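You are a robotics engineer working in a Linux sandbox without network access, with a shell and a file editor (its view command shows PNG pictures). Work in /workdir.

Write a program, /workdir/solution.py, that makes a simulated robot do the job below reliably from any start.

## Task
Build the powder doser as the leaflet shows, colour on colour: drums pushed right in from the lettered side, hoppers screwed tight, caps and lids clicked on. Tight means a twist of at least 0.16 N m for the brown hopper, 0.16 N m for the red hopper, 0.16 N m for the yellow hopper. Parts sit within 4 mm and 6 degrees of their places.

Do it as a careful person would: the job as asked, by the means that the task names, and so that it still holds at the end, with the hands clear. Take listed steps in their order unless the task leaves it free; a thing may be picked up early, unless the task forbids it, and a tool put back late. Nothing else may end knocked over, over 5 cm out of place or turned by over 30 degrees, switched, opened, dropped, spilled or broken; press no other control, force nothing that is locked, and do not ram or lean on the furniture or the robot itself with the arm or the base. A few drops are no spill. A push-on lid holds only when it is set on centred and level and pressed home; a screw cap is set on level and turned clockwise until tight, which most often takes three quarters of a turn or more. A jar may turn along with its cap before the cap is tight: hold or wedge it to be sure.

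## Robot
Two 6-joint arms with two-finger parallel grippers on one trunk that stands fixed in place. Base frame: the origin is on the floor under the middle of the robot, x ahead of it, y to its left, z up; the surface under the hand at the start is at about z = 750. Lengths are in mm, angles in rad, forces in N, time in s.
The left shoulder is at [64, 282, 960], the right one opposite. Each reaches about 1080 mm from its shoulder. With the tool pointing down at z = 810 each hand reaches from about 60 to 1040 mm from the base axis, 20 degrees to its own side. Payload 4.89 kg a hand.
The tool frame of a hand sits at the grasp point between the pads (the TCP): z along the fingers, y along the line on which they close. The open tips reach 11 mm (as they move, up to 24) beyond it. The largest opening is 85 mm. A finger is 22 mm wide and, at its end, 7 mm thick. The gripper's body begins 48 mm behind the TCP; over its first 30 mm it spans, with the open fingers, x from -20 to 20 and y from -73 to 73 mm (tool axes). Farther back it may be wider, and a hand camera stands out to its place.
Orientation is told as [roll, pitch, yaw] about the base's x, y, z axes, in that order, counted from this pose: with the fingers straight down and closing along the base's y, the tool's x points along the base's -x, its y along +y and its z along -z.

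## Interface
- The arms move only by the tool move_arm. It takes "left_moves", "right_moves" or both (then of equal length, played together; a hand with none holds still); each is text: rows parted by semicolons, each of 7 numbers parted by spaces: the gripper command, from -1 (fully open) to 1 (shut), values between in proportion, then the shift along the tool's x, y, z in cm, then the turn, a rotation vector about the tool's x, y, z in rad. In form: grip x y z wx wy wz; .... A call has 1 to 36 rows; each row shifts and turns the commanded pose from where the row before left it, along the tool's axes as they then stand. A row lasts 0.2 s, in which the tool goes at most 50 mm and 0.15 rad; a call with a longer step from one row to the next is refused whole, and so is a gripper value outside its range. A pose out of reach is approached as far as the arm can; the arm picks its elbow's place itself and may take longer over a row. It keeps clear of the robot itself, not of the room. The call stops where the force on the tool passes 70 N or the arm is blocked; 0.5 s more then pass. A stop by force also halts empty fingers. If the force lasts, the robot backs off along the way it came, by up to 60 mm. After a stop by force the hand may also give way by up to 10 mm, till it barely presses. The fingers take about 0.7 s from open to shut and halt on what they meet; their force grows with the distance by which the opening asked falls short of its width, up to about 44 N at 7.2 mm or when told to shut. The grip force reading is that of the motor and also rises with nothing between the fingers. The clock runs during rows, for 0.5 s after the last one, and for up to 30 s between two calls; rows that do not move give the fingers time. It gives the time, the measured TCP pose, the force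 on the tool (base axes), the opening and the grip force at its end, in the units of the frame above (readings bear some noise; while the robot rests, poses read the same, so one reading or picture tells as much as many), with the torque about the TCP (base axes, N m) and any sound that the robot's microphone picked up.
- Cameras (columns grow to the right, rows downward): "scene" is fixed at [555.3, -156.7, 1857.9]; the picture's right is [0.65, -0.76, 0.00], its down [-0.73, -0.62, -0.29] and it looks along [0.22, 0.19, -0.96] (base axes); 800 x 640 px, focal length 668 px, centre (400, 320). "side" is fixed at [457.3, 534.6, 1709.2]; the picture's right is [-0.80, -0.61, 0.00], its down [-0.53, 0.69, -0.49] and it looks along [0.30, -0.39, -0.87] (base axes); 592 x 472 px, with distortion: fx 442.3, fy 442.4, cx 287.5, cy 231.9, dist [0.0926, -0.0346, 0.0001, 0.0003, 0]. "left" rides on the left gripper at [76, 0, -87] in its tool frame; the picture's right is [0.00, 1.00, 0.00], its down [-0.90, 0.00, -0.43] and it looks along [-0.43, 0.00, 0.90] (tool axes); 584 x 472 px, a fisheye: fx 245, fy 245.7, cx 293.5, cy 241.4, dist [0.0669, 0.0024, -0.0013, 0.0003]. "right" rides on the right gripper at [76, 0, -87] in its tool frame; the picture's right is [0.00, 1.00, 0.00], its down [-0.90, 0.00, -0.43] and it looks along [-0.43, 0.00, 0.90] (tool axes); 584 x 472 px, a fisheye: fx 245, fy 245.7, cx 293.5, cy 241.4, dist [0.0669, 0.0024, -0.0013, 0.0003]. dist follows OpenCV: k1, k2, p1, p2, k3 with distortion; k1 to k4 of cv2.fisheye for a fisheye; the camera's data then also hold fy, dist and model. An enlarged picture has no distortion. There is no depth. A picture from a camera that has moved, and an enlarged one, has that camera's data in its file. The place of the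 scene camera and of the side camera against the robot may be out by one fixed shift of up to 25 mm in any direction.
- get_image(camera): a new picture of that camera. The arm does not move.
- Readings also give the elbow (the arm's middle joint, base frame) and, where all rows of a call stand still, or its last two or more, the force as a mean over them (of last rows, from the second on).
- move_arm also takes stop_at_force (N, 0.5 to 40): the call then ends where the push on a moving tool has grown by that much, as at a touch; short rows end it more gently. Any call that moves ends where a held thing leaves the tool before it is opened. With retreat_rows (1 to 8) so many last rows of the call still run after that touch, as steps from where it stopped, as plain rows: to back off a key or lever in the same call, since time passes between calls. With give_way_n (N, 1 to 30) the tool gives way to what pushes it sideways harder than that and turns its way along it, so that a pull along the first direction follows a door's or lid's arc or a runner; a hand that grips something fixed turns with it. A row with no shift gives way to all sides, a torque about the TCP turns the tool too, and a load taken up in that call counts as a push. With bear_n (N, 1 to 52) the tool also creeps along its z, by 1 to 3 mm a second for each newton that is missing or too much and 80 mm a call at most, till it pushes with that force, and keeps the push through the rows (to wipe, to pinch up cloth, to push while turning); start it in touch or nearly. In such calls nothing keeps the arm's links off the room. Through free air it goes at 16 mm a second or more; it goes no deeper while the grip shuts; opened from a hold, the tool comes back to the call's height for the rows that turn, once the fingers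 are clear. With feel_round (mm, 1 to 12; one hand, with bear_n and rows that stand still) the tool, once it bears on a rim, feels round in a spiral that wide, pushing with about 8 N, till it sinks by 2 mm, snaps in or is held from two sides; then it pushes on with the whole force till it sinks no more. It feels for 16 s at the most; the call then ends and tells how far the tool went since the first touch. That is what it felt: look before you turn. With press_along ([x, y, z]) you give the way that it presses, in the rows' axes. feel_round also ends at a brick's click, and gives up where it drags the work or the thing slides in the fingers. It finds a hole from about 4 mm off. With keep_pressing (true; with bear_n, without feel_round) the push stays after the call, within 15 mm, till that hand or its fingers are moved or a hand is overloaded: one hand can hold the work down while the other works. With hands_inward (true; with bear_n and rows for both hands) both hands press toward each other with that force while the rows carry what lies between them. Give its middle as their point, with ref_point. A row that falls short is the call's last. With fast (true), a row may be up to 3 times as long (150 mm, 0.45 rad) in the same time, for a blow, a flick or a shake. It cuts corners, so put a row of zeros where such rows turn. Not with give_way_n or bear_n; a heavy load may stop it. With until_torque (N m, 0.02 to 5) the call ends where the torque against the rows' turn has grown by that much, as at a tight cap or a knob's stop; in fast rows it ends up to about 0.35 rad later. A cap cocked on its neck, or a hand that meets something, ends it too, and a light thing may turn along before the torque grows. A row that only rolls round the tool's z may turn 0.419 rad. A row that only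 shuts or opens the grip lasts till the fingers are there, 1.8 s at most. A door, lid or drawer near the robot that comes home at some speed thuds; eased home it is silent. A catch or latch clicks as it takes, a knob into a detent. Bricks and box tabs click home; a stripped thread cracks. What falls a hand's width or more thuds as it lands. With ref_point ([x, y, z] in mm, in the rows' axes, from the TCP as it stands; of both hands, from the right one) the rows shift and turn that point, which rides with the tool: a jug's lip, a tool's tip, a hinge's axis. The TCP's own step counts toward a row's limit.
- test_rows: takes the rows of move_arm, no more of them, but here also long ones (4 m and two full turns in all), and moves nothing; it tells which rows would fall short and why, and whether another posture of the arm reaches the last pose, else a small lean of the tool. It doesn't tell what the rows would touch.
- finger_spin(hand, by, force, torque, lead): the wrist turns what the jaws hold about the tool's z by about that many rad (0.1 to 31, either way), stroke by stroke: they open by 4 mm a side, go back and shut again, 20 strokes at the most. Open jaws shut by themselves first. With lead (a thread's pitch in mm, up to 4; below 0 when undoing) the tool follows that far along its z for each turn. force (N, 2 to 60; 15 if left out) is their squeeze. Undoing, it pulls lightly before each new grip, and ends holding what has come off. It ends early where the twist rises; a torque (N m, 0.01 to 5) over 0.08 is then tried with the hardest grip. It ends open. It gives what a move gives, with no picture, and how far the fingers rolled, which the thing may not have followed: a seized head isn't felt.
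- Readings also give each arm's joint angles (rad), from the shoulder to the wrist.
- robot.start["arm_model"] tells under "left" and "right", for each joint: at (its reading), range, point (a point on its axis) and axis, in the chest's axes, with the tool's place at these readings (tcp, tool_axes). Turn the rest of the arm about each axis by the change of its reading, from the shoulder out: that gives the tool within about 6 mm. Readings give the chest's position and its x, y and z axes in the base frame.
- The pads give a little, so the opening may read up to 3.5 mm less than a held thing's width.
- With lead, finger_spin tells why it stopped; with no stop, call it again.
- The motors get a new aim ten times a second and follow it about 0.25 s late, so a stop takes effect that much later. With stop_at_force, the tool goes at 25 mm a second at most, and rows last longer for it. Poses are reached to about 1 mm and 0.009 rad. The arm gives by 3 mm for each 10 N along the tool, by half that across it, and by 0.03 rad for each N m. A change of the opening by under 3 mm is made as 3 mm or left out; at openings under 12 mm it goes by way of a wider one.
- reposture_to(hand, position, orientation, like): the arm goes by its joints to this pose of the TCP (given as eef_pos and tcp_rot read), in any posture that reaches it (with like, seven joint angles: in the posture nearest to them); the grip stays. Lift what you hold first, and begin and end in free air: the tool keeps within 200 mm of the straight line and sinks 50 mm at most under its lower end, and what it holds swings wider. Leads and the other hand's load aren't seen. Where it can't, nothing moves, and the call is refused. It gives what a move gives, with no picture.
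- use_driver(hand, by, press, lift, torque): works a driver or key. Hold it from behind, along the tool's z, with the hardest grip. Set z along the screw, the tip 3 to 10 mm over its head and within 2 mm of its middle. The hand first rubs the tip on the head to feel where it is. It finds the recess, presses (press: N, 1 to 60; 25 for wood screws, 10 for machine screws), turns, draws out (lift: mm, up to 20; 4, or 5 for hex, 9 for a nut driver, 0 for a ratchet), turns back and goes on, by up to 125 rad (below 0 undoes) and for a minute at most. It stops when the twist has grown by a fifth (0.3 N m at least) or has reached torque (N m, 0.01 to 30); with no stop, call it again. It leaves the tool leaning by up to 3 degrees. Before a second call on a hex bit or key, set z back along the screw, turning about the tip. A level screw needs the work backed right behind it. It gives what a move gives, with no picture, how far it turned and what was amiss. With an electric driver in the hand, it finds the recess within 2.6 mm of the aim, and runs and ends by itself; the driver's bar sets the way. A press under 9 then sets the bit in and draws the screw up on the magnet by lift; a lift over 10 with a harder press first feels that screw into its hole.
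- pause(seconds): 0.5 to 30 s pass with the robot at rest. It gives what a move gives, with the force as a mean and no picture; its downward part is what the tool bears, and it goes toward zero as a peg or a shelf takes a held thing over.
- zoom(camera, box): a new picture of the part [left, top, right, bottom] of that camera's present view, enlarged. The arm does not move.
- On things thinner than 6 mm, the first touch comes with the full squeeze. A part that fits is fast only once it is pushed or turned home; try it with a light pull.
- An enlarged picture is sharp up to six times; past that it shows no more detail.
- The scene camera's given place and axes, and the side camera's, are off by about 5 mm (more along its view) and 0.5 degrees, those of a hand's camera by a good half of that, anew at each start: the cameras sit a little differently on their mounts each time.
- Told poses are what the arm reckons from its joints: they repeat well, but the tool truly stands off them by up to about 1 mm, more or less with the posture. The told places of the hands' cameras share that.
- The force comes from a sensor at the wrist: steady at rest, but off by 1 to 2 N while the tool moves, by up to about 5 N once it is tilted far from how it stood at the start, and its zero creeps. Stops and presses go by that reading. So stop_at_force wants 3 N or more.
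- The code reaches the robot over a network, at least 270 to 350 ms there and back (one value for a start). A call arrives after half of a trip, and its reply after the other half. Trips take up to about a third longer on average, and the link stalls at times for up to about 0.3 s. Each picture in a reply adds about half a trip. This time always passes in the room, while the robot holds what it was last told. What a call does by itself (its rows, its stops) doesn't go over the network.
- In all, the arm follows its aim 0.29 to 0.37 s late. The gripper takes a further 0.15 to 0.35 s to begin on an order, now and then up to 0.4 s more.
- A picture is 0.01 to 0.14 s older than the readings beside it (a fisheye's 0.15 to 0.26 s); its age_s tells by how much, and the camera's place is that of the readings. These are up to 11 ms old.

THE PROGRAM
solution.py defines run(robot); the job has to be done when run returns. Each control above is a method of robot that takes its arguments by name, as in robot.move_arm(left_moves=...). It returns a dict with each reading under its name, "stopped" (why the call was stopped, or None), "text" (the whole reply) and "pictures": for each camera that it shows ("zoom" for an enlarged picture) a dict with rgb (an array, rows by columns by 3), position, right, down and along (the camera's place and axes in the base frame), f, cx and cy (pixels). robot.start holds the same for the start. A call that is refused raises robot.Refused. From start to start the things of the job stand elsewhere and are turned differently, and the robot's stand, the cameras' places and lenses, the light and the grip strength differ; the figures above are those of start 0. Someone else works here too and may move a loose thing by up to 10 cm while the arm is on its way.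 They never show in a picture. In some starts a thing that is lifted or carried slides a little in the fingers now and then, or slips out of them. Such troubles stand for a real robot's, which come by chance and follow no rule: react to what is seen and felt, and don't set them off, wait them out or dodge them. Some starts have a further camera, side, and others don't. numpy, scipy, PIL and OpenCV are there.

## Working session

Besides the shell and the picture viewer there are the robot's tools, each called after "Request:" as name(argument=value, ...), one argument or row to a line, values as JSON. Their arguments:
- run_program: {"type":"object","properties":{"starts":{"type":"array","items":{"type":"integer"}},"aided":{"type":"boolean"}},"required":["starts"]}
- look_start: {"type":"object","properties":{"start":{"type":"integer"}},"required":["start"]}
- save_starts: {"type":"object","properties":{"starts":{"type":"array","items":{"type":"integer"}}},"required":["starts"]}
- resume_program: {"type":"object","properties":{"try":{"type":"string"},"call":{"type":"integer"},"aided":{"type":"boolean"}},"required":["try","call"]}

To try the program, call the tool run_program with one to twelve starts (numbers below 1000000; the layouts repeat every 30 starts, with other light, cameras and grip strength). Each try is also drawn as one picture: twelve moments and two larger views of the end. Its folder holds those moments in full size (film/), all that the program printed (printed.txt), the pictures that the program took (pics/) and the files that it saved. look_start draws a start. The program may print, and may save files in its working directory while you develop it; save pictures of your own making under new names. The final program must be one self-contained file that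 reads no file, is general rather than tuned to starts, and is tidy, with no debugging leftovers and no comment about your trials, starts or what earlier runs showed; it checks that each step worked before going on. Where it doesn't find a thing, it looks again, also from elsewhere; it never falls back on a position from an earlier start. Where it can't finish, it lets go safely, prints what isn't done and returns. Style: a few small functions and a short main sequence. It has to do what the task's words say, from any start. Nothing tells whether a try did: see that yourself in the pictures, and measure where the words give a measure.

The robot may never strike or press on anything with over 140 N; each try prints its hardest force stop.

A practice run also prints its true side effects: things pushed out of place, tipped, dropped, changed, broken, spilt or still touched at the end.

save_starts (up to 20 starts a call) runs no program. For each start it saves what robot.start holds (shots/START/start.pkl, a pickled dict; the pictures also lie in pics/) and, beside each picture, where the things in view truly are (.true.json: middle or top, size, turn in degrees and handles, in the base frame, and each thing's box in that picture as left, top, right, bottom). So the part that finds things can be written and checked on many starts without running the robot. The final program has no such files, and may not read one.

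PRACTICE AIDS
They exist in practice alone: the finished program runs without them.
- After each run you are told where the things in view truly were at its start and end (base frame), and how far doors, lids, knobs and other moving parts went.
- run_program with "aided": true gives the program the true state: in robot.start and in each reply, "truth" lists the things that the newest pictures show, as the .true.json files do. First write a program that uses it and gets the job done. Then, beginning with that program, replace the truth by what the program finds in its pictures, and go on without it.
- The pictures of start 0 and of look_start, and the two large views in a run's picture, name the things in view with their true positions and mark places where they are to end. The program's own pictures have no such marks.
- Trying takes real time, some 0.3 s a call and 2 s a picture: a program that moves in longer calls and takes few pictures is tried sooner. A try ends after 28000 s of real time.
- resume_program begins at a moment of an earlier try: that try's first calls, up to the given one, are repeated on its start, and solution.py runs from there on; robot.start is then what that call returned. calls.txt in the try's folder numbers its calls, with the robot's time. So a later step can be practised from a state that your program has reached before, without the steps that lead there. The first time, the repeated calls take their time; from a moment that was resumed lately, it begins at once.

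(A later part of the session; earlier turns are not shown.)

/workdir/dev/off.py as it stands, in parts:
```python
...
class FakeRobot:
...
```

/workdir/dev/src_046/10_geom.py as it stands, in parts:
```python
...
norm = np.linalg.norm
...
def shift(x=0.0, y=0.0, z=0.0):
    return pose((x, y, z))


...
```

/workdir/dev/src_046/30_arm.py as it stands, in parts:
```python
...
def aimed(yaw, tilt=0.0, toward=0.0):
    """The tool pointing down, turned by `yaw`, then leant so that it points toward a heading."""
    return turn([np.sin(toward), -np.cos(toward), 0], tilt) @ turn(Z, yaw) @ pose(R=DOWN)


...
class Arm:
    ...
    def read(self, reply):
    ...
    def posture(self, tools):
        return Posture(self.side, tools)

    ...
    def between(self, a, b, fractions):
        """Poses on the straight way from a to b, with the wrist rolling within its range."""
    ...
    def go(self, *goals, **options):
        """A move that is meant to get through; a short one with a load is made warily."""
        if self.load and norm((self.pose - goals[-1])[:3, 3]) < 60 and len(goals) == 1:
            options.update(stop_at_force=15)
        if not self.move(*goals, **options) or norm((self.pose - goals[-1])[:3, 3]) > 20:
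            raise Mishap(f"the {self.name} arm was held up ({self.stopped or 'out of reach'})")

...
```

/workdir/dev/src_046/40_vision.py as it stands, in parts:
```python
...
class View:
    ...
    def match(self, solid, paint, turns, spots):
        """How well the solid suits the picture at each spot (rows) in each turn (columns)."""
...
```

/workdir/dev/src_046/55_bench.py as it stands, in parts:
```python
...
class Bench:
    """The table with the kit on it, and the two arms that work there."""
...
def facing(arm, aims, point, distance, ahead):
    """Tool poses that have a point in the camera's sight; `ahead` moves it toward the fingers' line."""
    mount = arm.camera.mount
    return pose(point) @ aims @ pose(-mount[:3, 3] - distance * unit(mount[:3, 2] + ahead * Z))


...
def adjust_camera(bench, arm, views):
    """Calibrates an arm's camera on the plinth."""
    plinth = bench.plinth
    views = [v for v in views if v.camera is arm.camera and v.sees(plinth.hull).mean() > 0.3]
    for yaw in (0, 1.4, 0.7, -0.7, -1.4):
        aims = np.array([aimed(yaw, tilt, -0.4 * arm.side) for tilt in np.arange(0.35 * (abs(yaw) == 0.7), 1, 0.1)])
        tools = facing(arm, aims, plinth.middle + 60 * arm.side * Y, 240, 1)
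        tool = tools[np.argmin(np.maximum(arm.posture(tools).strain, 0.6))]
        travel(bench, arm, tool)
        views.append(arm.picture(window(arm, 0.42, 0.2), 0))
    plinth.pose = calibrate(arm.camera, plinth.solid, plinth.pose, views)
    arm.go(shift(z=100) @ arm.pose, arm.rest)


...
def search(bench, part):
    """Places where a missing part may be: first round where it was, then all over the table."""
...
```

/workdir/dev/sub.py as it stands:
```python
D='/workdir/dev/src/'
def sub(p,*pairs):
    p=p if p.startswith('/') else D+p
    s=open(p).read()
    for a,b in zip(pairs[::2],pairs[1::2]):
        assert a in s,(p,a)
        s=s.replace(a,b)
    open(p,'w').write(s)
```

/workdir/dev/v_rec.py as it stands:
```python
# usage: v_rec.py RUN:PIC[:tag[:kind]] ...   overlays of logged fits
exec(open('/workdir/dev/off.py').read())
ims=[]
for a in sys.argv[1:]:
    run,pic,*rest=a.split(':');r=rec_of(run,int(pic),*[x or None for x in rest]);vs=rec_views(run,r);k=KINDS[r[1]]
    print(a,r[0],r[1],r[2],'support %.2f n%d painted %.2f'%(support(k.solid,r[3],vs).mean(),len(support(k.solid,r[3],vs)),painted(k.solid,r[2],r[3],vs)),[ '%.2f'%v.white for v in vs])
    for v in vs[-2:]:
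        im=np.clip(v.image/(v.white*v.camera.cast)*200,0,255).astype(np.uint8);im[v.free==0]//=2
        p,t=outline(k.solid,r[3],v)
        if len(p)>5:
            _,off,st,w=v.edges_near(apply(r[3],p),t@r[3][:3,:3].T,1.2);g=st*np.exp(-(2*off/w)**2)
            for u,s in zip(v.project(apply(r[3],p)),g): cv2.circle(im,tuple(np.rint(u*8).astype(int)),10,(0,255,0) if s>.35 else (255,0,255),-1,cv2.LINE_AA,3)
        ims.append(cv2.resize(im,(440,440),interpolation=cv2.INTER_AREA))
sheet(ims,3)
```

```bash
cd /workdir; grep -H "out of reach" runs/04[1-6]_start*/log.txt | cut -c1-230; grep -c "joints allow" runs/04[56]*/log.txt | head -3; cat > /tmp/r1.py <<'E'
exec(open('/workdir/dev/off.py').read())
r=FakeRobot(0);b=Bench(r)
for name,up in (('old',shift(z=100)),('new',shift(-60,0,100))):
  bad=0;n=0;worst=0;lo=1e9
  for x in range(680,900,10):
    for y in range(-130,131,20):
      for arm in b.arms:
        mid=np.array([x,y,758.]);way=[]
        for yaw in (0, 1.4, 0.7, -0.7, -1.4):
            aims = np.array([aimed(yaw, tilt, -0.4 * arm.side) for tilt in np.arange(0.35 * (abs(yaw) == 0.7), 1, 0.1)])
            tools = facing(arm, aims, mid + 60 * arm.side * Y, 240, 1)
            way.append(tools[np.argmin(np.maximum(arm.posture(tools).strain, 0.6))])
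        way+=[up@way[-1],arm.rest]
        s=[arm.posture(arm.between(p,q,np.linspace(0,1,12))).strain.max() for p,q in zip(way,way[1:])]
        n+=1;lo=min(lo,min(T[2,3] for T in way))
        if not np.isfinite(s).all():
            bad+=1
            if name=='new' or bad<3: print(name,x,y,arm.name,np.round(s,1))
        else: worst=max(worst,max(s))
  print(name,bad,n,worst,lo)
E
export OMP_NUM_THREADS=1; python /tmp/r1.py | tail -30
```

```text
runs/046_start94/log.txt:   174 c90 p42      move_arm {} None right hand out of reach, approached as far as the arm can: row 3 (row 3: joint 3 at its end (1 is at the shoulder); short by 12.0 mm and 0.0 rad)
runs/046_start94/log.txt:   174 c90 p42 MISHAP the right arm was held up (out of reach)
runs/046_start94/log.txt:   177 c92 p42      move_arm {} None right hand out of reach, approached as far as the arm can: row 1 (row 1: joint 3 at its end (1 is at the shoulder); short by 9.0 mm and 0.0 rad)
runs/046_start94/log.txt:   354 c182 p84      move_arm {} None right hand out of reach, approached as far as the arm can: row 3 (row 3: joint 3 at its end (1 is at the shoulder); short by 12.0 mm and 0.0 rad)
runs/046_start94/log.txt:   354 c182 p84 MISHAP the right arm was held up (out of reach)
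runs/046_start94/log.txt:   357 c184 p84      move_arm {} None right hand out of reach, approached as far as the arm can: row 1 (row 1: joint 3 at its end (1 is at the shoulder); short by 9.0 mm and 0.0 rad)
runs/045_start101/log.txt:0
runs/045_start102/log.txt:0
runs/045_start104/log.txt:0Traceback (most recent call last):
  File "/tmp/r1.py", line 2, in <module>
    r=FakeRobot(0);b=Bench(r)
                     ~~~~~^^^
  File "/workdir/dev/src/55_bench.py", line 13, in __init__
    self.parts, self.refusal = kit(), robot.Refused
                                      ^^^^^^^^^^^^^
AttributeError: 'FakeRobot' object has no attribute 'Refused'
```

```bash
cd /workdir; export OMP_NUM_THREADS=1; sed -i 's/r=FakeRobot(0);/r=FakeRobot(0);r.Refused=Exception;/' /tmp/r1.py; python /tmp/r1.py | tail -30
```

```text
old 760 -130 left [0.2 0.1 0.1 0.1 inf inf]
old 770 -130 left [0.4 0.1 0.1 0.3 inf inf]
old 68 616 1.2541962631430663 899.87731686845
new 0 616 0.5927995621334644 899.87731686845
```

```bash
cd /workdir; python - <<'E'
exec(open('/workdir/dev/sub.py').read())
sub('55_bench.py','arm.go(shift(z=100) @ arm.pose, arm.rest)','arm.go(shift(-60, 0, 100) @ arm.pose, arm.rest)')
E
sed -n 281,316p runs/046_start114/log.txt | cut -c1-170; echo; sed -n 116,134p runs/046_start107/log.txt | cut -c1-170; echo; sed -n 298,312p runs/046_start106/log.txt | cut -c1-170; grep -H "clasp" runs/04[56]_start*/log.txt | awk '{for(i=1;i<=NF;i++) if($i=="gap"){split($(i+1),a,"/"); k=$(i-1)" "a[2]; d=a[1]-a[2]; n[k]++; if(!(k in lo)||d<lo[k])lo[k]=d; if(!(k in hi)||d>hi[k])hi[k]=d}} END{for(k in n) print k,n[k],lo[k],hi[k]}' | sort
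```

```text
  1220 c555 p189   seat drum out/aside/angle [-0.05  0.32  0.36] fast True
  1220 c555 p189 STEP advance drum 85.0 wall 2034 cpu 220
  1230 c559 p191   examine drum r0.61 n2 [534.2 334.  763.4] [ -0.8   4.7 -58.5] moved 0.6 
  1230 c559 p191   cost plan 0.5
  1236 c561 p192   refit drum True r0.68 n199 moved [ 0.2  0.  -0. ] 0.3 
  1243 c564 p192 MISHAP the fingers missed the drum and shut to 0 mm
  1243 c564 p192 STEP advance drum 85.0 wall 2056 cpu 223
  1254 c570 p194   examine drum r0.08 n2 [563.3 322.2 794.6] [ 166.4  -45.1 -150.3] moved 249.8 
  1278 c578 p198   sight drum white 0.58@[592 249 762] 0.25@[588 284 764]
  1290 c582 p200   examine drum r0.64 n2 [590.4 259.2 763.2] [121.6   4.6 -83.7] moved 67.2 
  1290 c582 p200   cost plan 2.5
  1298 c584 p201   refit drum True r0.63 n186 moved [-0.1  0.2 -0.1] 0.1 
  1305 c587 p201   clasp left drum gap 26.0/26.4 lean 0.30 [583.3 269.5 784.3] F [ 0.1 -0.5 -0.3]
  1309 c589 p201      move_arm {'stop_at_force': 15} stopped in row 4 (left hand): the held thing left the tool; the commanded pose is now the measured one 
  1309 c589 p201 MISHAP the drum slipped out of the fingers
  1309 c589 p201 STEP advance drum 85.0 wall 2125 cpu 233
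  1336 c599 p205   examine drum r0.61 n4 [586.3 250.4 762.8] [126.7   4.5 -80.1] moved 43.9 
  1336 c599 p205   cost plan 2.4
  1344 c601 p206   refit drum True r0.57 n182 moved [-0.1 -0.1 -0. ] 0.0 
  1351 c604 p206   clasp left drum gap 25.7/26.4 lean 0.21 [580.9 266.2 784.5] F [ 0.  -0.6 -0.4]
  1355 c606 p206      move_arm {'stop_at_force': 15} stopped in row 4 (left hand): the held thing left the tool; the commanded pose is now the measured one 
  1355 c606 p206 MISHAP the drum slipped out of the fingers
  1355 c606 p206 STEP advance drum 85.0 wall 2171 cpu 241
  1380 c616 p210   examine drum r0.52 n4 [587.5 244.2 763.1] [140.7   4.4 -79.1] moved 42.6 
  1380 c616 p210   cost plan 2.4
  1389 c618 p211   refit drum True r0.63 n177 moved [ 0.1  0.  -0. ] 0.3 
  1396 c621 p211   clasp left drum gap 25.7/26.4 lean 0.13 [583.6 254.6 783.8] F [-0.1  0.1 -0.6]
  1400 c623 p211   lifted [-0.  0. 42.]
  1400 c624 p212   in hand drum r0.47  slid [-0.7 -0.5  0.3] [ 0.  -0.1 -0.1] 
  1400 c624 p212   cost join 1.9
  1400 c624 p212   outlook [150.   0.  70.] lean 0.09
  1409 c627 p213   refit cap True r0.76 n107 moved [-0.3 -0.1  0.1] 0.1 
  1417 c630 p213   clasp right bridge gap 56.1/56.0 lean 0.40 [ 743.9 -154.1  857.3] F [0.8 0.  0.7]
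  1420 c632 p214   in hand drum r0.72  slid [0.6 0.9 0.1] [-0.   0.  -0.1] 
  1420 c632 p214   refit brown housing True r0.81 n319 moved [-1.3 -0.6  0. ] 0.4 
  1425 c635 p215   in hand drum r0.78  slid [ 0.6 -0.2 -0.7] [-0.   0.  -0.1] 

   643 c301 p119   clasp left bridge gap 56.1/56.0 lean 0.26 [878.7  18.  776.8] F [ 0.3  0.4 -0.6]
   648 c303 p119   lifted [-14. -15.  41.]
   648 c304 p120   in hand bridge r0.69  slid [-0.4  0.3  0.4] [ 0.  -0.1  0.1] 
   648 c304 p120   cost join 0.1
   648 c304 p120   outlook [-75.   0.   0.] lean 0.26
   652 c305 p120      move_arm {} stopped in row 9 (left hand): the held thing left the tool; the commanded pose is now the measured one 
   654 c306 p120 MISHAP the bridge slipped out of the fingers
   654 c306 p120 STEP advance cup 0.0 wall 1271 cpu 202
   670 c312 p122   refit plinth True r0.81 n175 moved [ 0.3 -0.   0.9] 0.1 
   670 c312 p122   examine cup r0.70 n2 [744.1   0.4 756.2] [ -0.1   1.1 -12.5] moved 3.4 
   670 c312 p122   seat cup out/aside/angle [0.24 0.4  1.13] fast True
   670 c312 p122 STEP advance cup 85.0 wall 1283 cpu 203
   686 c316 p124   refit plinth True r0.70 n222 moved [-0.2  0.3  0.1] 0.1 
   686 c316 p124   examine cup r0.70 n2 [740.7  85.2 756.3] [ -0.1   1.4 -12.4] moved 3.8 
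   686 c316 p124   seat cup out/aside/angle [0.14 0.56 1.34] fast True
   686 c316 p124 STEP advance cup -85.0 wall 1294 cpu 203
   706 c321 p126   refit plinth True r0.62 n227 moved [ 0.4 -0.4 -0.8] 0.0 
   706 c321 p126   examine cup r0.66 n2 [748.8 -84.5 755.5] [ -1.2  -0.1 -57.6] moved 3.3 
   706 c321 p126   seat cup out/aside/angle [0.32 0.47 1.18] fast True

  1265 c586 p198 STEP advance drum -85.0 wall 2088 cpu 232
  1278 c591 p200   examine drum r0.79 n2 [ 600.  -284.5  762.3] [-0.   4.5 69.9] moved 0.7 
  1278 c591 p200   cost plan 1.2
  1285 c593 p201   refit drum True r0.80 n199 moved [-0.2 -0.1  0. ] 0.1 
  1292 c596 p201   clasp right drum gap 26.0/26.4 lean 0.27 [ 591.7 -293.4  783.4] F [ 1.6 -0.7  0.5]
  1294 c597 p201      move_arm {'stop_at_force': 15} stopped in row 4 (right hand): the held thing left the tool; the commanded pose is now the measured one 
  1294 c597 p201 MISHAP the drum slipped out of the fingers
  1294 c597 p201 STEP advance drum -85.0 wall 2116 cpu 235
  1297 c599 p201      move_arm {} stopped in row 1 (right hand): the held thing left the tool; the commanded pose is now the measured one 
  1304 c603 p203   examine drum r0.80 n2 [ 604.5 -288.   762. ] [22.6  4.6 73.5] moved 38.9 
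  1304 c603 p203   cost plan 2.7
  1313 c605 p204   refit drum True r0.79 n197 moved [-0.3  0.2  0. ] 0.2 
  1320 c608 p204   clasp right drum gap 26.0/26.4 lean 0.15 [ 598.9 -297.8  782.9] F [ 1.6 -0.4  1.2]
  1324 c610 p204   lifted [-1.  0. 42.]
  1324 c611 p205   in hand drum r0.64  slid [ 0.3 -0.3 -0.8] [ 0.  -0.3 -0.2] 
bridge 56.0 216 -0.1 0.4
cap 22.6 39 -0.8 0.3
cup 53.4 59 -1 0.4
drum 26.4 64 -1.3 -0.3
drum 52.7 4 0 0.4
hopper 56.4 79 -1 0.4
hopper 78.8 5 -1.4 -1.1
housing 43.6 61 0 0.6
lid 18.0 58 -0.5 0.2
upright 16.0 38 -0.2 0.1
```

```bash
cd /workdir; cat > /tmp/s1.py <<'E'
import re,glob
rows=[]
for f in sorted(glob.glob('/workdir/runs/04[1-6]_start*/log.txt')):
    L=open(f).read().split('\n')
    for i,l in enumerate(L):
        m=re.match(r'\s*(\d+) c(\d+) p(\d+)\s+clasp (\w+) (.*) gap ([\d.]+)/([\d.]+) lean ([\d.]+) \[(.*?)\]',l)
        if not m or 'bridge' in m[5] and float(m[9].split()[2])>800: continue
        res='ok';dt=0
        for k in L[i+1:i+40]:
            if 'slipped' in k: res='SLIP';dt=int(k.split()[0])-int(m[1]);break
            if 'STEP' in k or 'clasp' in k and 'bridge' not in k: break
        lifted='lifted' in L[i+1]
        ex=[x for x in L[max(i-6,0):i] if 'examine' in x][-1:]
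        rows.append((f.split('/')[3],m[2],m[3],m[5],m[6],m[7],m[8],m[9].split(),res,dt,lifted,ex[0].split('n',3)[-1][2:] if ex else ''))
for r in rows:
    if r[8]=='SLIP': print(*r)
print()
for r in rows:
    if r[3]=='drum' and r[0]>'043' and r[8]=='ok' and r[5]=='26.4': print(r[0][4:],r[4],r[6],r[7][2],re.findall(r'\[.*?\]',r[-1]))
E
python /tmp/s1.py | cut -c1-190
```

```text
041_start39 377 141 cap 22.1 22.6 0.26 ['908.2', '-253.9', '784.3'] SLIP 2 False [ 898.9 -259.1  760.7] [90.2 -0.1 81.8] moved 2.2 true-err [-0.7  0.7 -0.3]
041_start39 450 160 red housing 43.9 43.6 0.01 ['646.', '-0.7', '794.2'] SLIP 10 True [646.4  -0.9 763.5] [ -0.2   0.  142.4] moved 314.0 true-err [-0.6  0.1 -0.5]
041_start44 701 224 brown hopper 56.4 56.4 0.25 ['894.4', '466.1', '789.4'] SLIP 8 True [831.9 455.6 785.5] [ 95.7 -16.6  95.7] moved 27.9 true-err [ 0.1  0.7 -0.3]
042_start24 646 209 drum 25.5 26.4 0.01 ['620.1', '-337.9', '791.5'] SLIP 2 False [ 630.1 -337.9  774.8] [ 0.5 -0.5 -1.6] moved 1.9 
042_start27 456 165 yellow housing 44.2 43.6 0.01 ['635.3', '-370.', '794.2'] SLIP 11 True [ 634.9 -370.   764.4] [ -0.1  -0.1 118.3] moved 156.5 
042_start27 923 274 yellow housing 44.2 43.6 0.01 ['648.5', '-42.1', '784.9'] SLIP 4 False [631.2 -46.3 771.4] [ 89.9  -0.4 105.2] moved 0.9 
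042_start28 598 206 drum 28.7 26.4 0.01 ['686.4', '260.7', '792.7'] SLIP 9 True [695.8 260.8 776.5] [-0.2 -0.2 -0.2] moved 1.1 
043_start51 543 188 drum 26.1 26.4 0.28 ['664.3', '275.6', '793.2'] SLIP 8 True [676.9 272.8 772.9] [-0.   4.5 10.8] moved 0.7 
043_start51 834 265 brown hopper 56.4 56.4 0.57 ['871.8', '372.8', '791.8'] SLIP 12 True [903.2 412.5 778.4] [-89.8  15.4 133.1] moved 2.2 
043_start68 248 103 upright 15.9 16.0 0.01 ['828.6', '311.', '832.2'] SLIP 7 True [828.  310.3 769.5] [-0.1  0.3 -3.7] moved 1.0 
043_start70 309 119 bridge 56.0 56.0 0.00 ['824.3', '-51.1', '774.9'] SLIP 8 True [824.7 -50.4 749. ] [ 0.  -0.2  0.1] moved 0.3 
043_start70 543 197 yellow housing 44.0 43.6 0.00 ['913.1', '-358.5', '799.5'] SLIP 9 True [ 914.4 -358.6  762.9] [  0.   -0.3 -15.1] moved 0.6 
045_start105 606 202 drum 25.9 26.4 0.25 ['627.2', '-283.2', '795.5'] SLIP 8 True [ 639.2 -288.6  775.8] [ 1.  -0.6 -5.3] moved 3.1 
045_start108 698 222 red hopper 56.4 56.4 0.78 ['557.6', '13.4', '786.'] SLIP 9 True [491.8  -5.  777.8] [ 90.  -14.8 105.6] moved 2.5 
046_start106 596 201 drum 26.0 26.4 0.27 ['591.7', '-293.4', '783.4'] SLIP 2 False [ 600.  -284.5  762.3] [-0.   4.5 69.9] moved 0.7 
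046_start107 301 119 bridge 56.1 56.0 0.26 ['878.7', '18.', '776.8'] SLIP 11 True [879.   12.6 750.1] [ 0.1 -0.4  2.5] moved 0.5 
046_start107 644 214 drum 25.5 26.4 0.01 ['631.1', '-346.6', '791.8'] SLIP 4 False [ 645.3 -346.4  775.3] [ 0.2 -0.8 -0.2] moved 1.3 
046_start107 774 248 brown hopper 55.5 56.4 0.01 ['913.7', '430.2', '788.'] SLIP 11 True [910.1 368.7 777.7] [-89.9 -15.5  -4. ] moved 27.0 
046_start107 850 270 yellow hopper 56.4 56.4 0.79 ['746.7', '-383.9', '795.4'] SLIP 9 True [ 804.6 -421.5  787.9] [  90.    12.8 -123.1] moved 1.8 
046_start114 587 201 drum 26.0 26.4 0.30 ['583.3', '269.5', '784.3'] SLIP 4 False [590.4 259.2 763.2] [121.6   4.6 -83.7] moved 67.2 
046_start114 604 206 drum 25.7 26.4 0.21 ['580.9', '266.2', '784.5'] SLIP 4 False [586.3 250.4 762.8] [126.7   4.5 -80.1] moved 43.9 
046_start114 988 303 yellow lid 17.7 18.0 0.00 ['581.7', '-471.5', '787.6'] SLIP 7 True [ 582.2 -471.1  755.3] [-0.3  0.   7.7] moved 0.3 
046_start116 674 216 red hopper 56.1 56.4 0.78 ['518.', '-10.8', '785.6'] SLIP 10 True [565.5  39.1 777.9] [-89.8  -2.3 136.1] moved 56.1 

start51 25.5 0.79 789.6 ['[ 654.8 -392.3  775.4]', '[ 0.3 -0.3 -1.9]']
start51 26.1 0.12 779.8 ['[548.1 -53.8 762.2]', '[-140.3    4.6   89.6]']
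start51 26.1 0.09 779.6 ['[549.6 -26.9 762.6]', '[ 16.4   4.7 -49.9]']
start57 25.6 0.00 790.8 ['[ 695.4 -344.9  774.5]', '[ 0.1 -0.1  0. ]']
start57 25.6 0.08 780.3 ['[542.9  14.5 763.2]', '[ -0.4   4.4 -74.6]']
start57 25.6 0.21 785.4 ['[539.7  13.3 763.2]', '[ 66.6   4.5 -44.9]']
start58 25.6 0.07 791. ['[ 740.7 -309.6  772.6]', '[ -0.1   4.3 -87. ]']
start58 25.6 0.01 793.5 ['[694.9 259.6 777.4]', '[-0.5  0.3 -0.2]']
start58 25.2 0.02 792.8 ['[ 695.6 -395.2  776.4]', '[-0.  -0.5 -0.1]']
start61 26.1 0.46 795.4 ['[ 671.8 -254.8  772.1]', '[   0.5   21.7 -176.6]']
start61 25.5 0.45 792.5 ['[676.1 355.5 772.5]', '[ 0.   4.4 -4.1]']
start61 26.1 0.26 795.1 ['[ 694.8 -346.6  775.7]', '[ 0.1 -0.5 -0.2]']
start62 25.8 0.17 784.4 ['[611.5 -16.5 763.2]', '[83.1  4.8 76.8]']
start62 25.8 0.14 785.1 ['[561.7 -14.6 763.4]', '[80.8  4.7 30.6]']
start62 25.5 0.22 783.5 ['[560.5 -13.7 763. ]', '[67.2  4.8 30.7]']
start62 25.1 0.01 790.6 ['[747.8 268.7 775.1]', '[-0.  -0.4 -1.7]']
start62 25.5 0.22 784.9 ['[554.4  -1.8 763.2]', '[-101.5    4.6  -56.9]']
start62 25.8 0.22 784.5 ['[559.3  -1.8 763.2]', '[-67.2   4.6 -28.2]']
start69 25.6 0.37 790.7 ['[ 616.3 -188.4  771.3]', '[  0.2  21.1 172.8]']
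start69 25.2 0.07 789. ['[671.8 291.1 771.8]', '[  -0.     4.4 -137.2]']
start69 25.6 0.02 791.6 ['[ 644.1 -295.5  775. ]', '[ 0.4 -0.5 -0.1]']
start70 25.6 0.01 795.6 ['[ 600.9 -354.5  774.8]', '[-0.1 -0.1 -1.7]']
start70 25.6 0.12 779.4 ['[511.2 298.9 762.5]', '[-4.9  4.6 29.1]']
start70 25.6 0.01 790.4 ['[ 599.4 -404.7  774.1]', '[-0.4 -0.4 -1.7]']
start101 25.5 0.08 780.2 ['[ 576.4 -149.9  762.5]', '[ 0.2  4.6 98.3]']
start101 25.5 0.01 792. ['[646.2 409.6 776. ]', '[-0.2 -0.3  0. ]']
start101 25.5 0.01 792.6 ['[ 654.5 -240.8  775.7]', '[ 0.  -0.2 -0.1]']
start102 25.2 0.08 779.7 ['[ 616.3 -222.9  762.5]', '[  0.    4.8 106.7]']
start102 25.9 0.28 793.1 ['[727.4 407.8 772.5]', '[  0.4   5.1 156.6]']
start102 25.6 0.01 791.3 ['[ 695.9 -294.6  775.4]', '[-0.  -0.2  0.2]']
start104 26.0 0.18 790.7 ['[ 582.2 -189.9  772.3]', '[ -5.6  10.4 149.8]']
start104 25.6 0.01 792. ['[604.5 357.3 775.7]', '[-0.3 -0.   1.6]']
start104 26.0 0.27 794.9 ['[ 594.7 -294.3  775.5]', '[ 0.1 -0.6 -0. ]']
start105 25.9 0.26 795.7 ['[ 643.5 -238.9  776.2]', '[-0.1 -0.2 -5.3]']
start105 25.7 0.08 789.9 ['[681.5 430.6 772.2]', '[ -0.1   4.3 -80.9]']
start105 25.7 0.09 781.3 ['[405.6 -31.7 763.2]', '[-147.5    4.7  -10.8]']
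start108 25.2 0.08 790. ['[ 701.5 -142.4  772.4]', '[ -0.5   4.5 -74.8]']
start108 25.6 0.01 792. ['[694.3 410.6 775.5]', '[ 0.1 -0.4  0.1]']
start108 26.0 0.26 795.8 ['[ 694.9 -244.7  775.9]', '[-0.  -0.2 -0. ]']
start90 25.7 0.14 780. ['[ 662.9 -175.9  762.7]', '[-129.1    4.8  -51.1]']
start90 26.0 0.26 785.5 ['[714.3 395.6 769.9]', '[ -0.   -0.1 -28. ]']
start90 26.0 0.26 795. ['[ 745.  -293.4  775.6]', '[ 0.  -0.2  0.1]']
start93 25.5 0.17 778.6 ['[ 572.1 -302.4  764.4]', '[-0.4 -9.8  5.9]']
start93 25.5 0.01 792.5 ['[641.6 334.1 776. ]', '[-0.2 -0.4 -1.7]']
start93 25.5 0.01 791.2 ['[ 627.9 -365.1  774.9]', '[ 0.3 -0.4  2.3]']
start95 26.1 0.31 783.9 ['[520.3 -82.3 762.6]', '[-91.8   4.7  74.5]']
start95 26.1 0.46 782.6 ['[477.9  21.4 763.1]', '[-67.2   4.7  44.4]']
start95 25.7 0.03 791.3 ['[633.9 375.8 775.4]', '[-1.4 -0.4 -3. ]']
start95 25.7 0.09 779.3 ['[ 571.8 -287.3  762.1]', '[ 0.5  4.8 98.7]']
start96 25.6 0.08 779.1 ['[ 570.1 -209.5  761.7]', '[ 0.2  4.5 81.3]']
start96 25.6 0.01 792.5 ['[651.3 300.7 775.3]', '[-0.1 -0.3  0.2]']
start96 25.9 0.27 794.8 ['[ 645.5 -345.4  774.6]', '[ 0.4 -0.7 -0.2]']
start97 25.9 0.37 794.4 ['[ 643.9 -345.3  775.8]', '[ 0.1 -0.4  0. ]']
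start97 25.6 0.08 790.7 ['[691.2 340.  773.1]', '[ 0.1  4.5 -3.6]']
start97 25.6 0.01 792.2 ['[ 643.9 -395.4  775.7]', '[ 0.3 -0.5 -0.1]']
start106 25.5 0.08 780.1 ['[ 583.5 -212.   762. ]', '[ -0.5   4.4 -16.5]']
start106 25.5 0.27 785.7 ['[610.1 350.2 769.7]', '[  0.   -0.2 -11.6]']
start106 26.0 0.15 782.9 ['[ 604.5 -288.   762. ]', '[22.6  4.6 73.5]']
start107 25.5 0.08 780.2 ['[ 577.  -292.9  762.1]', '[  -0.     4.6 -144.3]']
start107 25.5 0.01 792.5 ['[642.8 325.5 776. ]', '[ 0.  -0.3  1.2]']
start107 25.5 0.07 779. ['[ 537.6 -463.4  761.9]', '[-90.9   4.4  11.7]']
start109 25.6 0.18 779.4 ['[ 674.9 -281.2  761.6]', '[ 0.3  4.6 70.8]']
start109 25.6 0.08 791.2 ['[767.  212.9 772.8]', '[  0.2   4.6 121.9]']
start109 25.6 0.08 782.7 ['[ 677.6 -371.   761.8]', '[ 0.3  4.7 80.2]']
start110 26.0 0.26 792.5 ['[ 693.8 -401.1  776. ]', '[ 0.2 -0.1  1.3]']
start110 25.2 0.01 791.6 ['[694.3 209.  775.7]', '[-0.2 -0.3 -0.1]']
start110 25.2 0.01 792.5 ['[ 694.8 -445.8  775.9]', '[-0.2 -0.4  0.3]']
start112 26.0 0.23 783.7 ['[523.3  -2.1 762.7]', '[-87.4   4.6  94.2]']
start112 26.0 0.19 783.4 ['[497.5   7.  762.8]', '[48.3  4.6 42.2]']
start112 25.6 0.08 789.4 ['[791.1 321.2 772.1]', '[ 0.3  4.4 57.5]']
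start112 25.6 0.53 793.3 ['[ 696.3 -245.7  775.7]', '[ 0.1 -0.1  0.3]']
start113 25.6 0.09 780. ['[ 565.6 -375.5  762. ]', '[  0.2   4.9 140.9]']
start113 25.2 0.08 789.6 ['[630.9 288.2 772.4]', '[-0.1  4.6 35.5]']
start113 25.6 0.01 792.3 ['[ 668.6 -442.6  775.1]', '[-0.2 -0.2  1. ]']
start114 25.7 0.01 796.6 ['[ 630.2 -286.1  775.7]', '[-0.3 -0.1 -1.5]']
start114 25.7 0.13 783.8 ['[587.5 244.2 763.1]', '[140.7   4.4 -79.1]']
start114 25.7 0.03 792.1 ['[ 637.1 -328.2  775.6]', '[ 1.4 -0.6 -3.8]']
start115 25.1 0.08 789.7 ['[ 724.3 -151.   772.5]', '[  -0.4    4.7 -126.1]']
start115 25.9 0.11 780.3 ['[585.3 -11.  762.8]', '[-11.2   4.8 -74.4]']
start115 25.7 0.02 794.6 ['[ 644.6 -295.4  775.3]', '[ 0.4 -0.6 -0.1]']
start116 25.5 0.09 789.5 ['[ 785.9 -182.3  771.7]', '[  0.2   5.1 131.9]']
start116 25.5 0.09 789.7 ['[747.5 248.1 772.8]', '[-0.3  4.8  3. ]']
start116 25.5 0.01 795.4 ['[ 695.  -294.3  775.1]', '[ 0.5 -0.7 -0.1]']
```

```bash
cd /workdir; cat > /tmp/s2.py <<'E'
import re,glob,numpy as np
for f in sorted(glob.glob('/workdir/runs/04[1-6]_start*/log.txt')):
    L=open(f).read().split('\n');t0=0
    for i,l in enumerate(L):
        if 'clasp' in l: t0=int(l.split()[0])
        m=re.search(r'in hand (.*) r[\d.]+ .*slid \[(.*?)\] \[(.*?)\]',l)
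        if m:
            a,b=np.array(m[2].split(),float),np.array(m[3].split(),float)
            if np.linalg.norm(a)>3 or np.linalg.norm(b)>5: print(f.split('/')[3],m[1],int(l.split()[0])-t0,a,b)
E
python /tmp/s2.py; export OMP_NUM_THREADS=1; python dev/v_rec.py 046_start114:201:refit 046_start114:206:refit 046_start106:201:refit 046_start107:214:refit 046_start114:205:examine | tail -5
```

```text
041_start30 upright 4 [-1.7 -0.7  5.6] [-0.2 -0.7 -0.1]
041_start30 red housing 5 [-2.3 -0.5  2.5] [-0.   0.8 -0. ]
041_start30 yellow housing 9 [-0.9  1.   0.3] [0.2 6.5 0. ]
041_start31 upright 5 [-1.3  0.9  3.2] [0.1 1.1 0.1]
041_start35 cup 7 [ 1.9 -0.3 -2.8] [-0.  -0.1 -0. ]
041_start36 upright 4 [-2.  -0.   2.5] [-0.2  1.6  0.1]
041_start36 upright 5 [-1.4 -0.6  3. ] [-0.   1.1 -0. ]
041_start39 cup 5 [-0.1  0.2  3.9] [-0.1 -0.5 -0. ]
041_start39 red housing 4 [-0.4  0.1 24.8] [-0.1 -0.3  0.1]
041_start44 red lid 9 [ 0.4 -0.   3.5] [ 0.   0.1 -0. ]
042_start20 upright 4 [-1.9  0.2  2.8] [ 0.2  1.7 -0.1]
042_start22 red housing 5 [2.7 1.2 1.9] [ 0.2 -0.9  0.1]
042_start22 yellow lid 4 [-0.6  1.   3.3] [ 0.   0.3 -0. ]
042_start23 upright 5 [-1.7  0.7  2.8] [0.1 1.4 0. ]
042_start24 upright 4 [-0.8 -0.7 11.4] [-0.1 -0.1 -0.1]
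042_start24 red hopper 11 [ 3.3  0.2 -0.4] [-0.1 -1.7  0.1]
042_start26 brown hopper 12 [ 0.2  0.4 -4.5] [-0.1 -2.3  0. ]
042_start27 upright 4 [-0.5  0.8  2.9] [0.1 1.1 0.1]
042_start27 yellow housing 5 [-1.3  0.6 14.1] [ 0.1 -1.   0.1]
042_start28 drum 4 [-0.6  0.9  2.4] [0.  9.5 0.1]
042_start28 drum 9 [-1.1 -0.1  6.7] [ 0.1 16.8  0.1]
043_start51 upright 4 [-1.3  0.8  3. ] [0.1 1.3 0.1]
043_start51 brown hopper 4 [-15.   -0.7   6.7] [ 0.  -0.2 -0. ]
043_start57 upright 4 [-1.3  0.4  4.8] [ 0.  -0.8  0.1]
043_start57 upright 7 [ 0.2 -0.1 -6.5] [ 0.1  1.5 -0. ]
043_start57 upright 4 [-0.8  0.5  7.4] [0.1 0.1 0. ]
043_start57 brown housing 4 [-1.6 -0.4  5.4] [ 0.  -0.1 -0. ]
043_start57 drum 4 [3.6 0.5 6. ] [-0.  15.1 -0. ]
043_start57 drum 4 [-3.  -0.3  2.3] [ 0.  -3.7  0. ]
043_start58 upright 4 [-2.9 -0.   2.9] [-0.1  2.7  0. ]
043_start68 upright 5 [-1.8  0.6  3. ] [0.1 1.3 0.1]
043_start70 cup 8 [ 2.1 -0.2 -3.1] [ 0.1 -0.1  0. ]
043_start70 upright 4 [-1.8 -0.4  3. ] [-0.1  1.  -0. ]
045_start101 cup 10 [-0.3  0.5 -3.5] [-0.1 -1.6 -0. ]
045_start101 cup 10 [-0.7  0.3 -0.6] [ 0.1 -5.1 -0. ]
045_start105 red housing 9 [ 1.5 -0.1  6. ] [-0.   0.1  0. ]
045_start90 upright 4 [-1.6  1.6  3.2] [0.2 2.  0.1]
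045_start95 upright 4 [-1.1 -0.5  2.8] [-0.1  1.  -0. ]
045_start95 red hopper 9 [ 3.  -0.3  0.9] [-0.  -1.2  0. ]
045_start95 brown hopper 12 [-2.   0.3  2.4] [-0.1  1.1  0.2]
045_start97 bridge 9 [-0.2  0.   4.4] [-0.   4.  -0.1]
045_start97 brown housing 9 [1.1 0.7 4.4] [ 0.1 -0.2  0. ]
045_start97 yellow lid 9 [0.1 0.5 3.6] [-0.   0.4  0. ]
046_start106 upright 5 [-1.6  0.   7.3] [-0.   0.8 -0. ]
046_start106 yellow housing 10 [-1.9  1.   3.2] [0.2 0.4 0. ]
046_start107 bridge 4 [-0.4  0.6  5.6] [-0.1 -0.3 -0. ]
046_start107 red housing 12 [-1.4  1.2  4.2] [0. 3. 0.]
046_start109 brown hopper 11 [ 1.9 -1.3 -2.1] [-0. -1.  0.]
046_start112 upright 4 [-1.6  0.9  2.4] [0.2 1.1 0.1]
046_start112 upright 4 [-2.6  0.5  2.5] [ 0.3  1.3 -0.1]
046_start112 red housing 4 [-1.9  1.2  2.2] [ 0.2 -0.3 -0.1]
046_start115 brown housing 5 [-2.8 -0.6  1.2] [-0.1 -0.4  0.1]
046_start114:201:refit refit drum white support 0.63 n186 painted 0.91 ['50549.10']
046_start114:206:refit refit drum white support 0.57 n182 painted 0.92 ['48515.00']
046_start106:201:refit refit drum white support 0.80 n199 painted 0.90 ['48144.20']
046_start107:214:refit refit drum white support 0.77 n197 painted 0.84 ['38267.55']
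046_start114:205:examine examine drum white support 0.61 n663 painted 0.91 ['50050.55', '52089.10', '53753.00', '46853.55']
```

View /tmp/m.png

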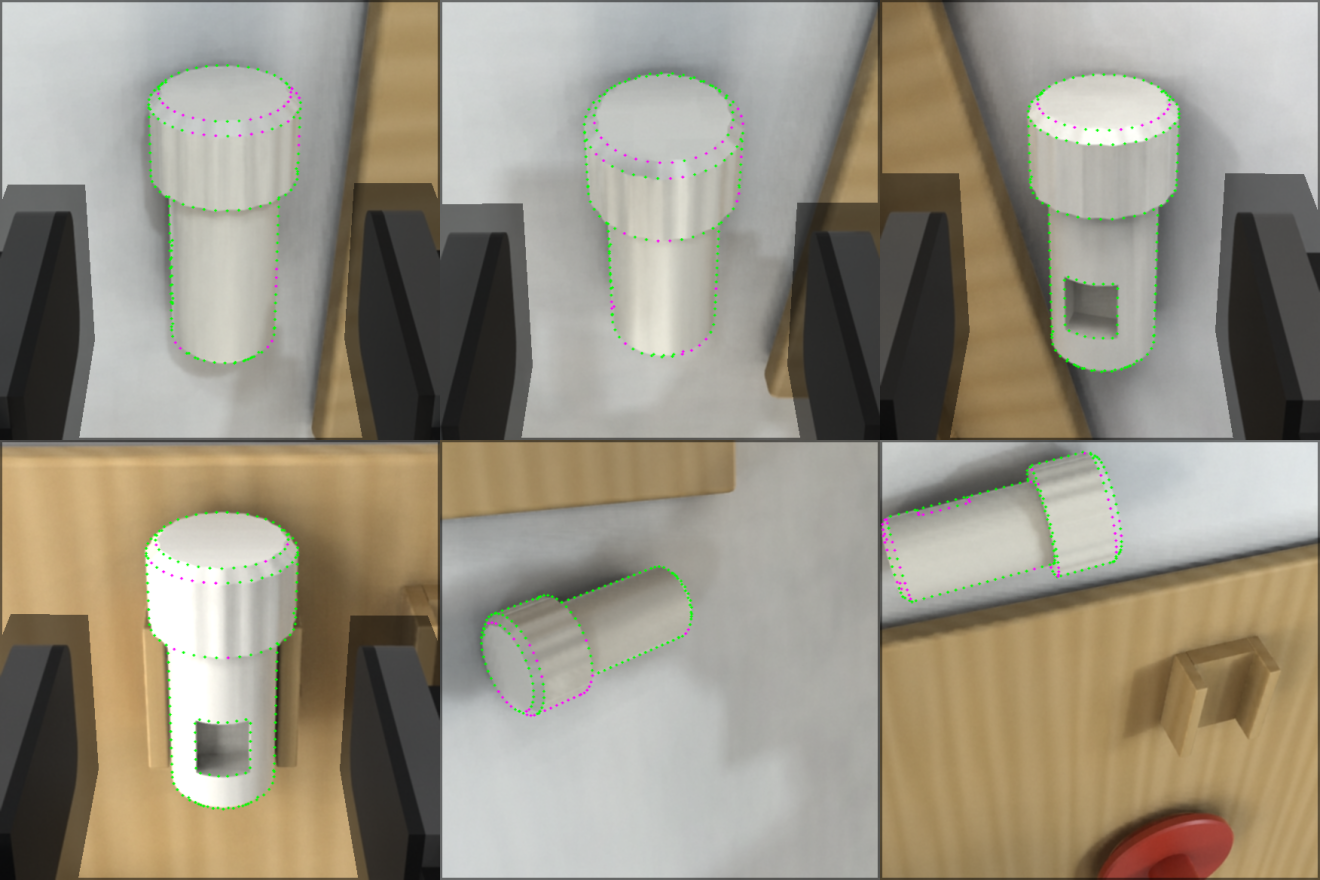

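```bash
cd /workdir; grep -n "TRIES" dev/src/*.py; wc -l dev/src/*.py
```

```text
run 042 = UNAIDED dev build 20-29 launched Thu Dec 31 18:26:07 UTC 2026
run 042 (unaided 20-29): built 20,22,24,25,26,29; fail 21 (cup), 23 (red hopper), 27 (yellow housing regrasp loop), 28 (frame toppled)
042_28: fingers pinched drum's cradle (gap 28.7) -> board lifted -> frame toppled; 042_23 probably same (gap 26.5). cradle starts 1 mm behind knob
edits: drum grip -13, clasp excess<1.5, sightings plausible+askew, regrip lookahead, pocket-up penalty. run 043 = unaided dev 51,53,57,58,62,68,69,70,73,65 launched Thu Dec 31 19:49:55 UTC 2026
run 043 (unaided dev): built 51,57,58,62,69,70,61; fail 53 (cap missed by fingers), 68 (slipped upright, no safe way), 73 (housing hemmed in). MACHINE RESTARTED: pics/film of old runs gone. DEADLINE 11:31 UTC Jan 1
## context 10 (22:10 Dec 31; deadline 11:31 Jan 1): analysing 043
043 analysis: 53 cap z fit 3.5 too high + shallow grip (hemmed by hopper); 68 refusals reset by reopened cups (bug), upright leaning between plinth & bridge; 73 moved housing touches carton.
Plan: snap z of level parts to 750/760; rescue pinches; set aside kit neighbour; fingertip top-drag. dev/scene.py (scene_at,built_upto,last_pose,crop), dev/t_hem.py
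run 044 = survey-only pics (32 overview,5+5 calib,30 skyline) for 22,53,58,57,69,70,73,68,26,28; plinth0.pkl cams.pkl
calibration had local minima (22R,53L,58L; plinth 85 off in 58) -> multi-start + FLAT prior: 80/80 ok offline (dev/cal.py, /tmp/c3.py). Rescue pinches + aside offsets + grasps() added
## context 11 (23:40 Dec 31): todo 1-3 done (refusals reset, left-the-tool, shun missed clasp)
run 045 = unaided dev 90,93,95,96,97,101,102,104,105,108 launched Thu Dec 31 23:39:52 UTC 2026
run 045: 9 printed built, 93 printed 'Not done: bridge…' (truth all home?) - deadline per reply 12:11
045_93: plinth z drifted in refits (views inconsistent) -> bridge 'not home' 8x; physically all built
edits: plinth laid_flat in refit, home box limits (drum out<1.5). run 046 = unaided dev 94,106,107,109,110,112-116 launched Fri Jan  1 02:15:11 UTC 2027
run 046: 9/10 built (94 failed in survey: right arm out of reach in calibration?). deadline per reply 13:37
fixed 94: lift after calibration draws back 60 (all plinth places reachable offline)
dev/src/25_parts.py:6:TRIES = 8
dev/src/25_parts.py:157:        self.tries, self.misgivings = TRIES, 0  # steps left to spend on it; pictures of it in hand that left doubt
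dev/src/55_bench.py:308:        if score > (SURE if part.doubted or part.tries < TRIES else FAIR):
dev/src/60_handling.py:24:        cost[1:] += 12 if part.tries == TRIES else 1.5  # pocket up, unless that has led to trouble
    90 dev/src/10_geom.py
   176 dev/src/20_solids.py
   243 dev/src/25_parts.py
   221 dev/src/30_arm.py
   409 dev/src/40_vision.py
    58 dev/src/45_stereo.py
    78 dev/src/50_map.py
   339 dev/src/55_bench.py
   268 dev/src/60_handling.py
   127 dev/src/65_finish.py
    87 dev/src/70_task.py
    74 dev/src/90_dev.py
  2170 total
```

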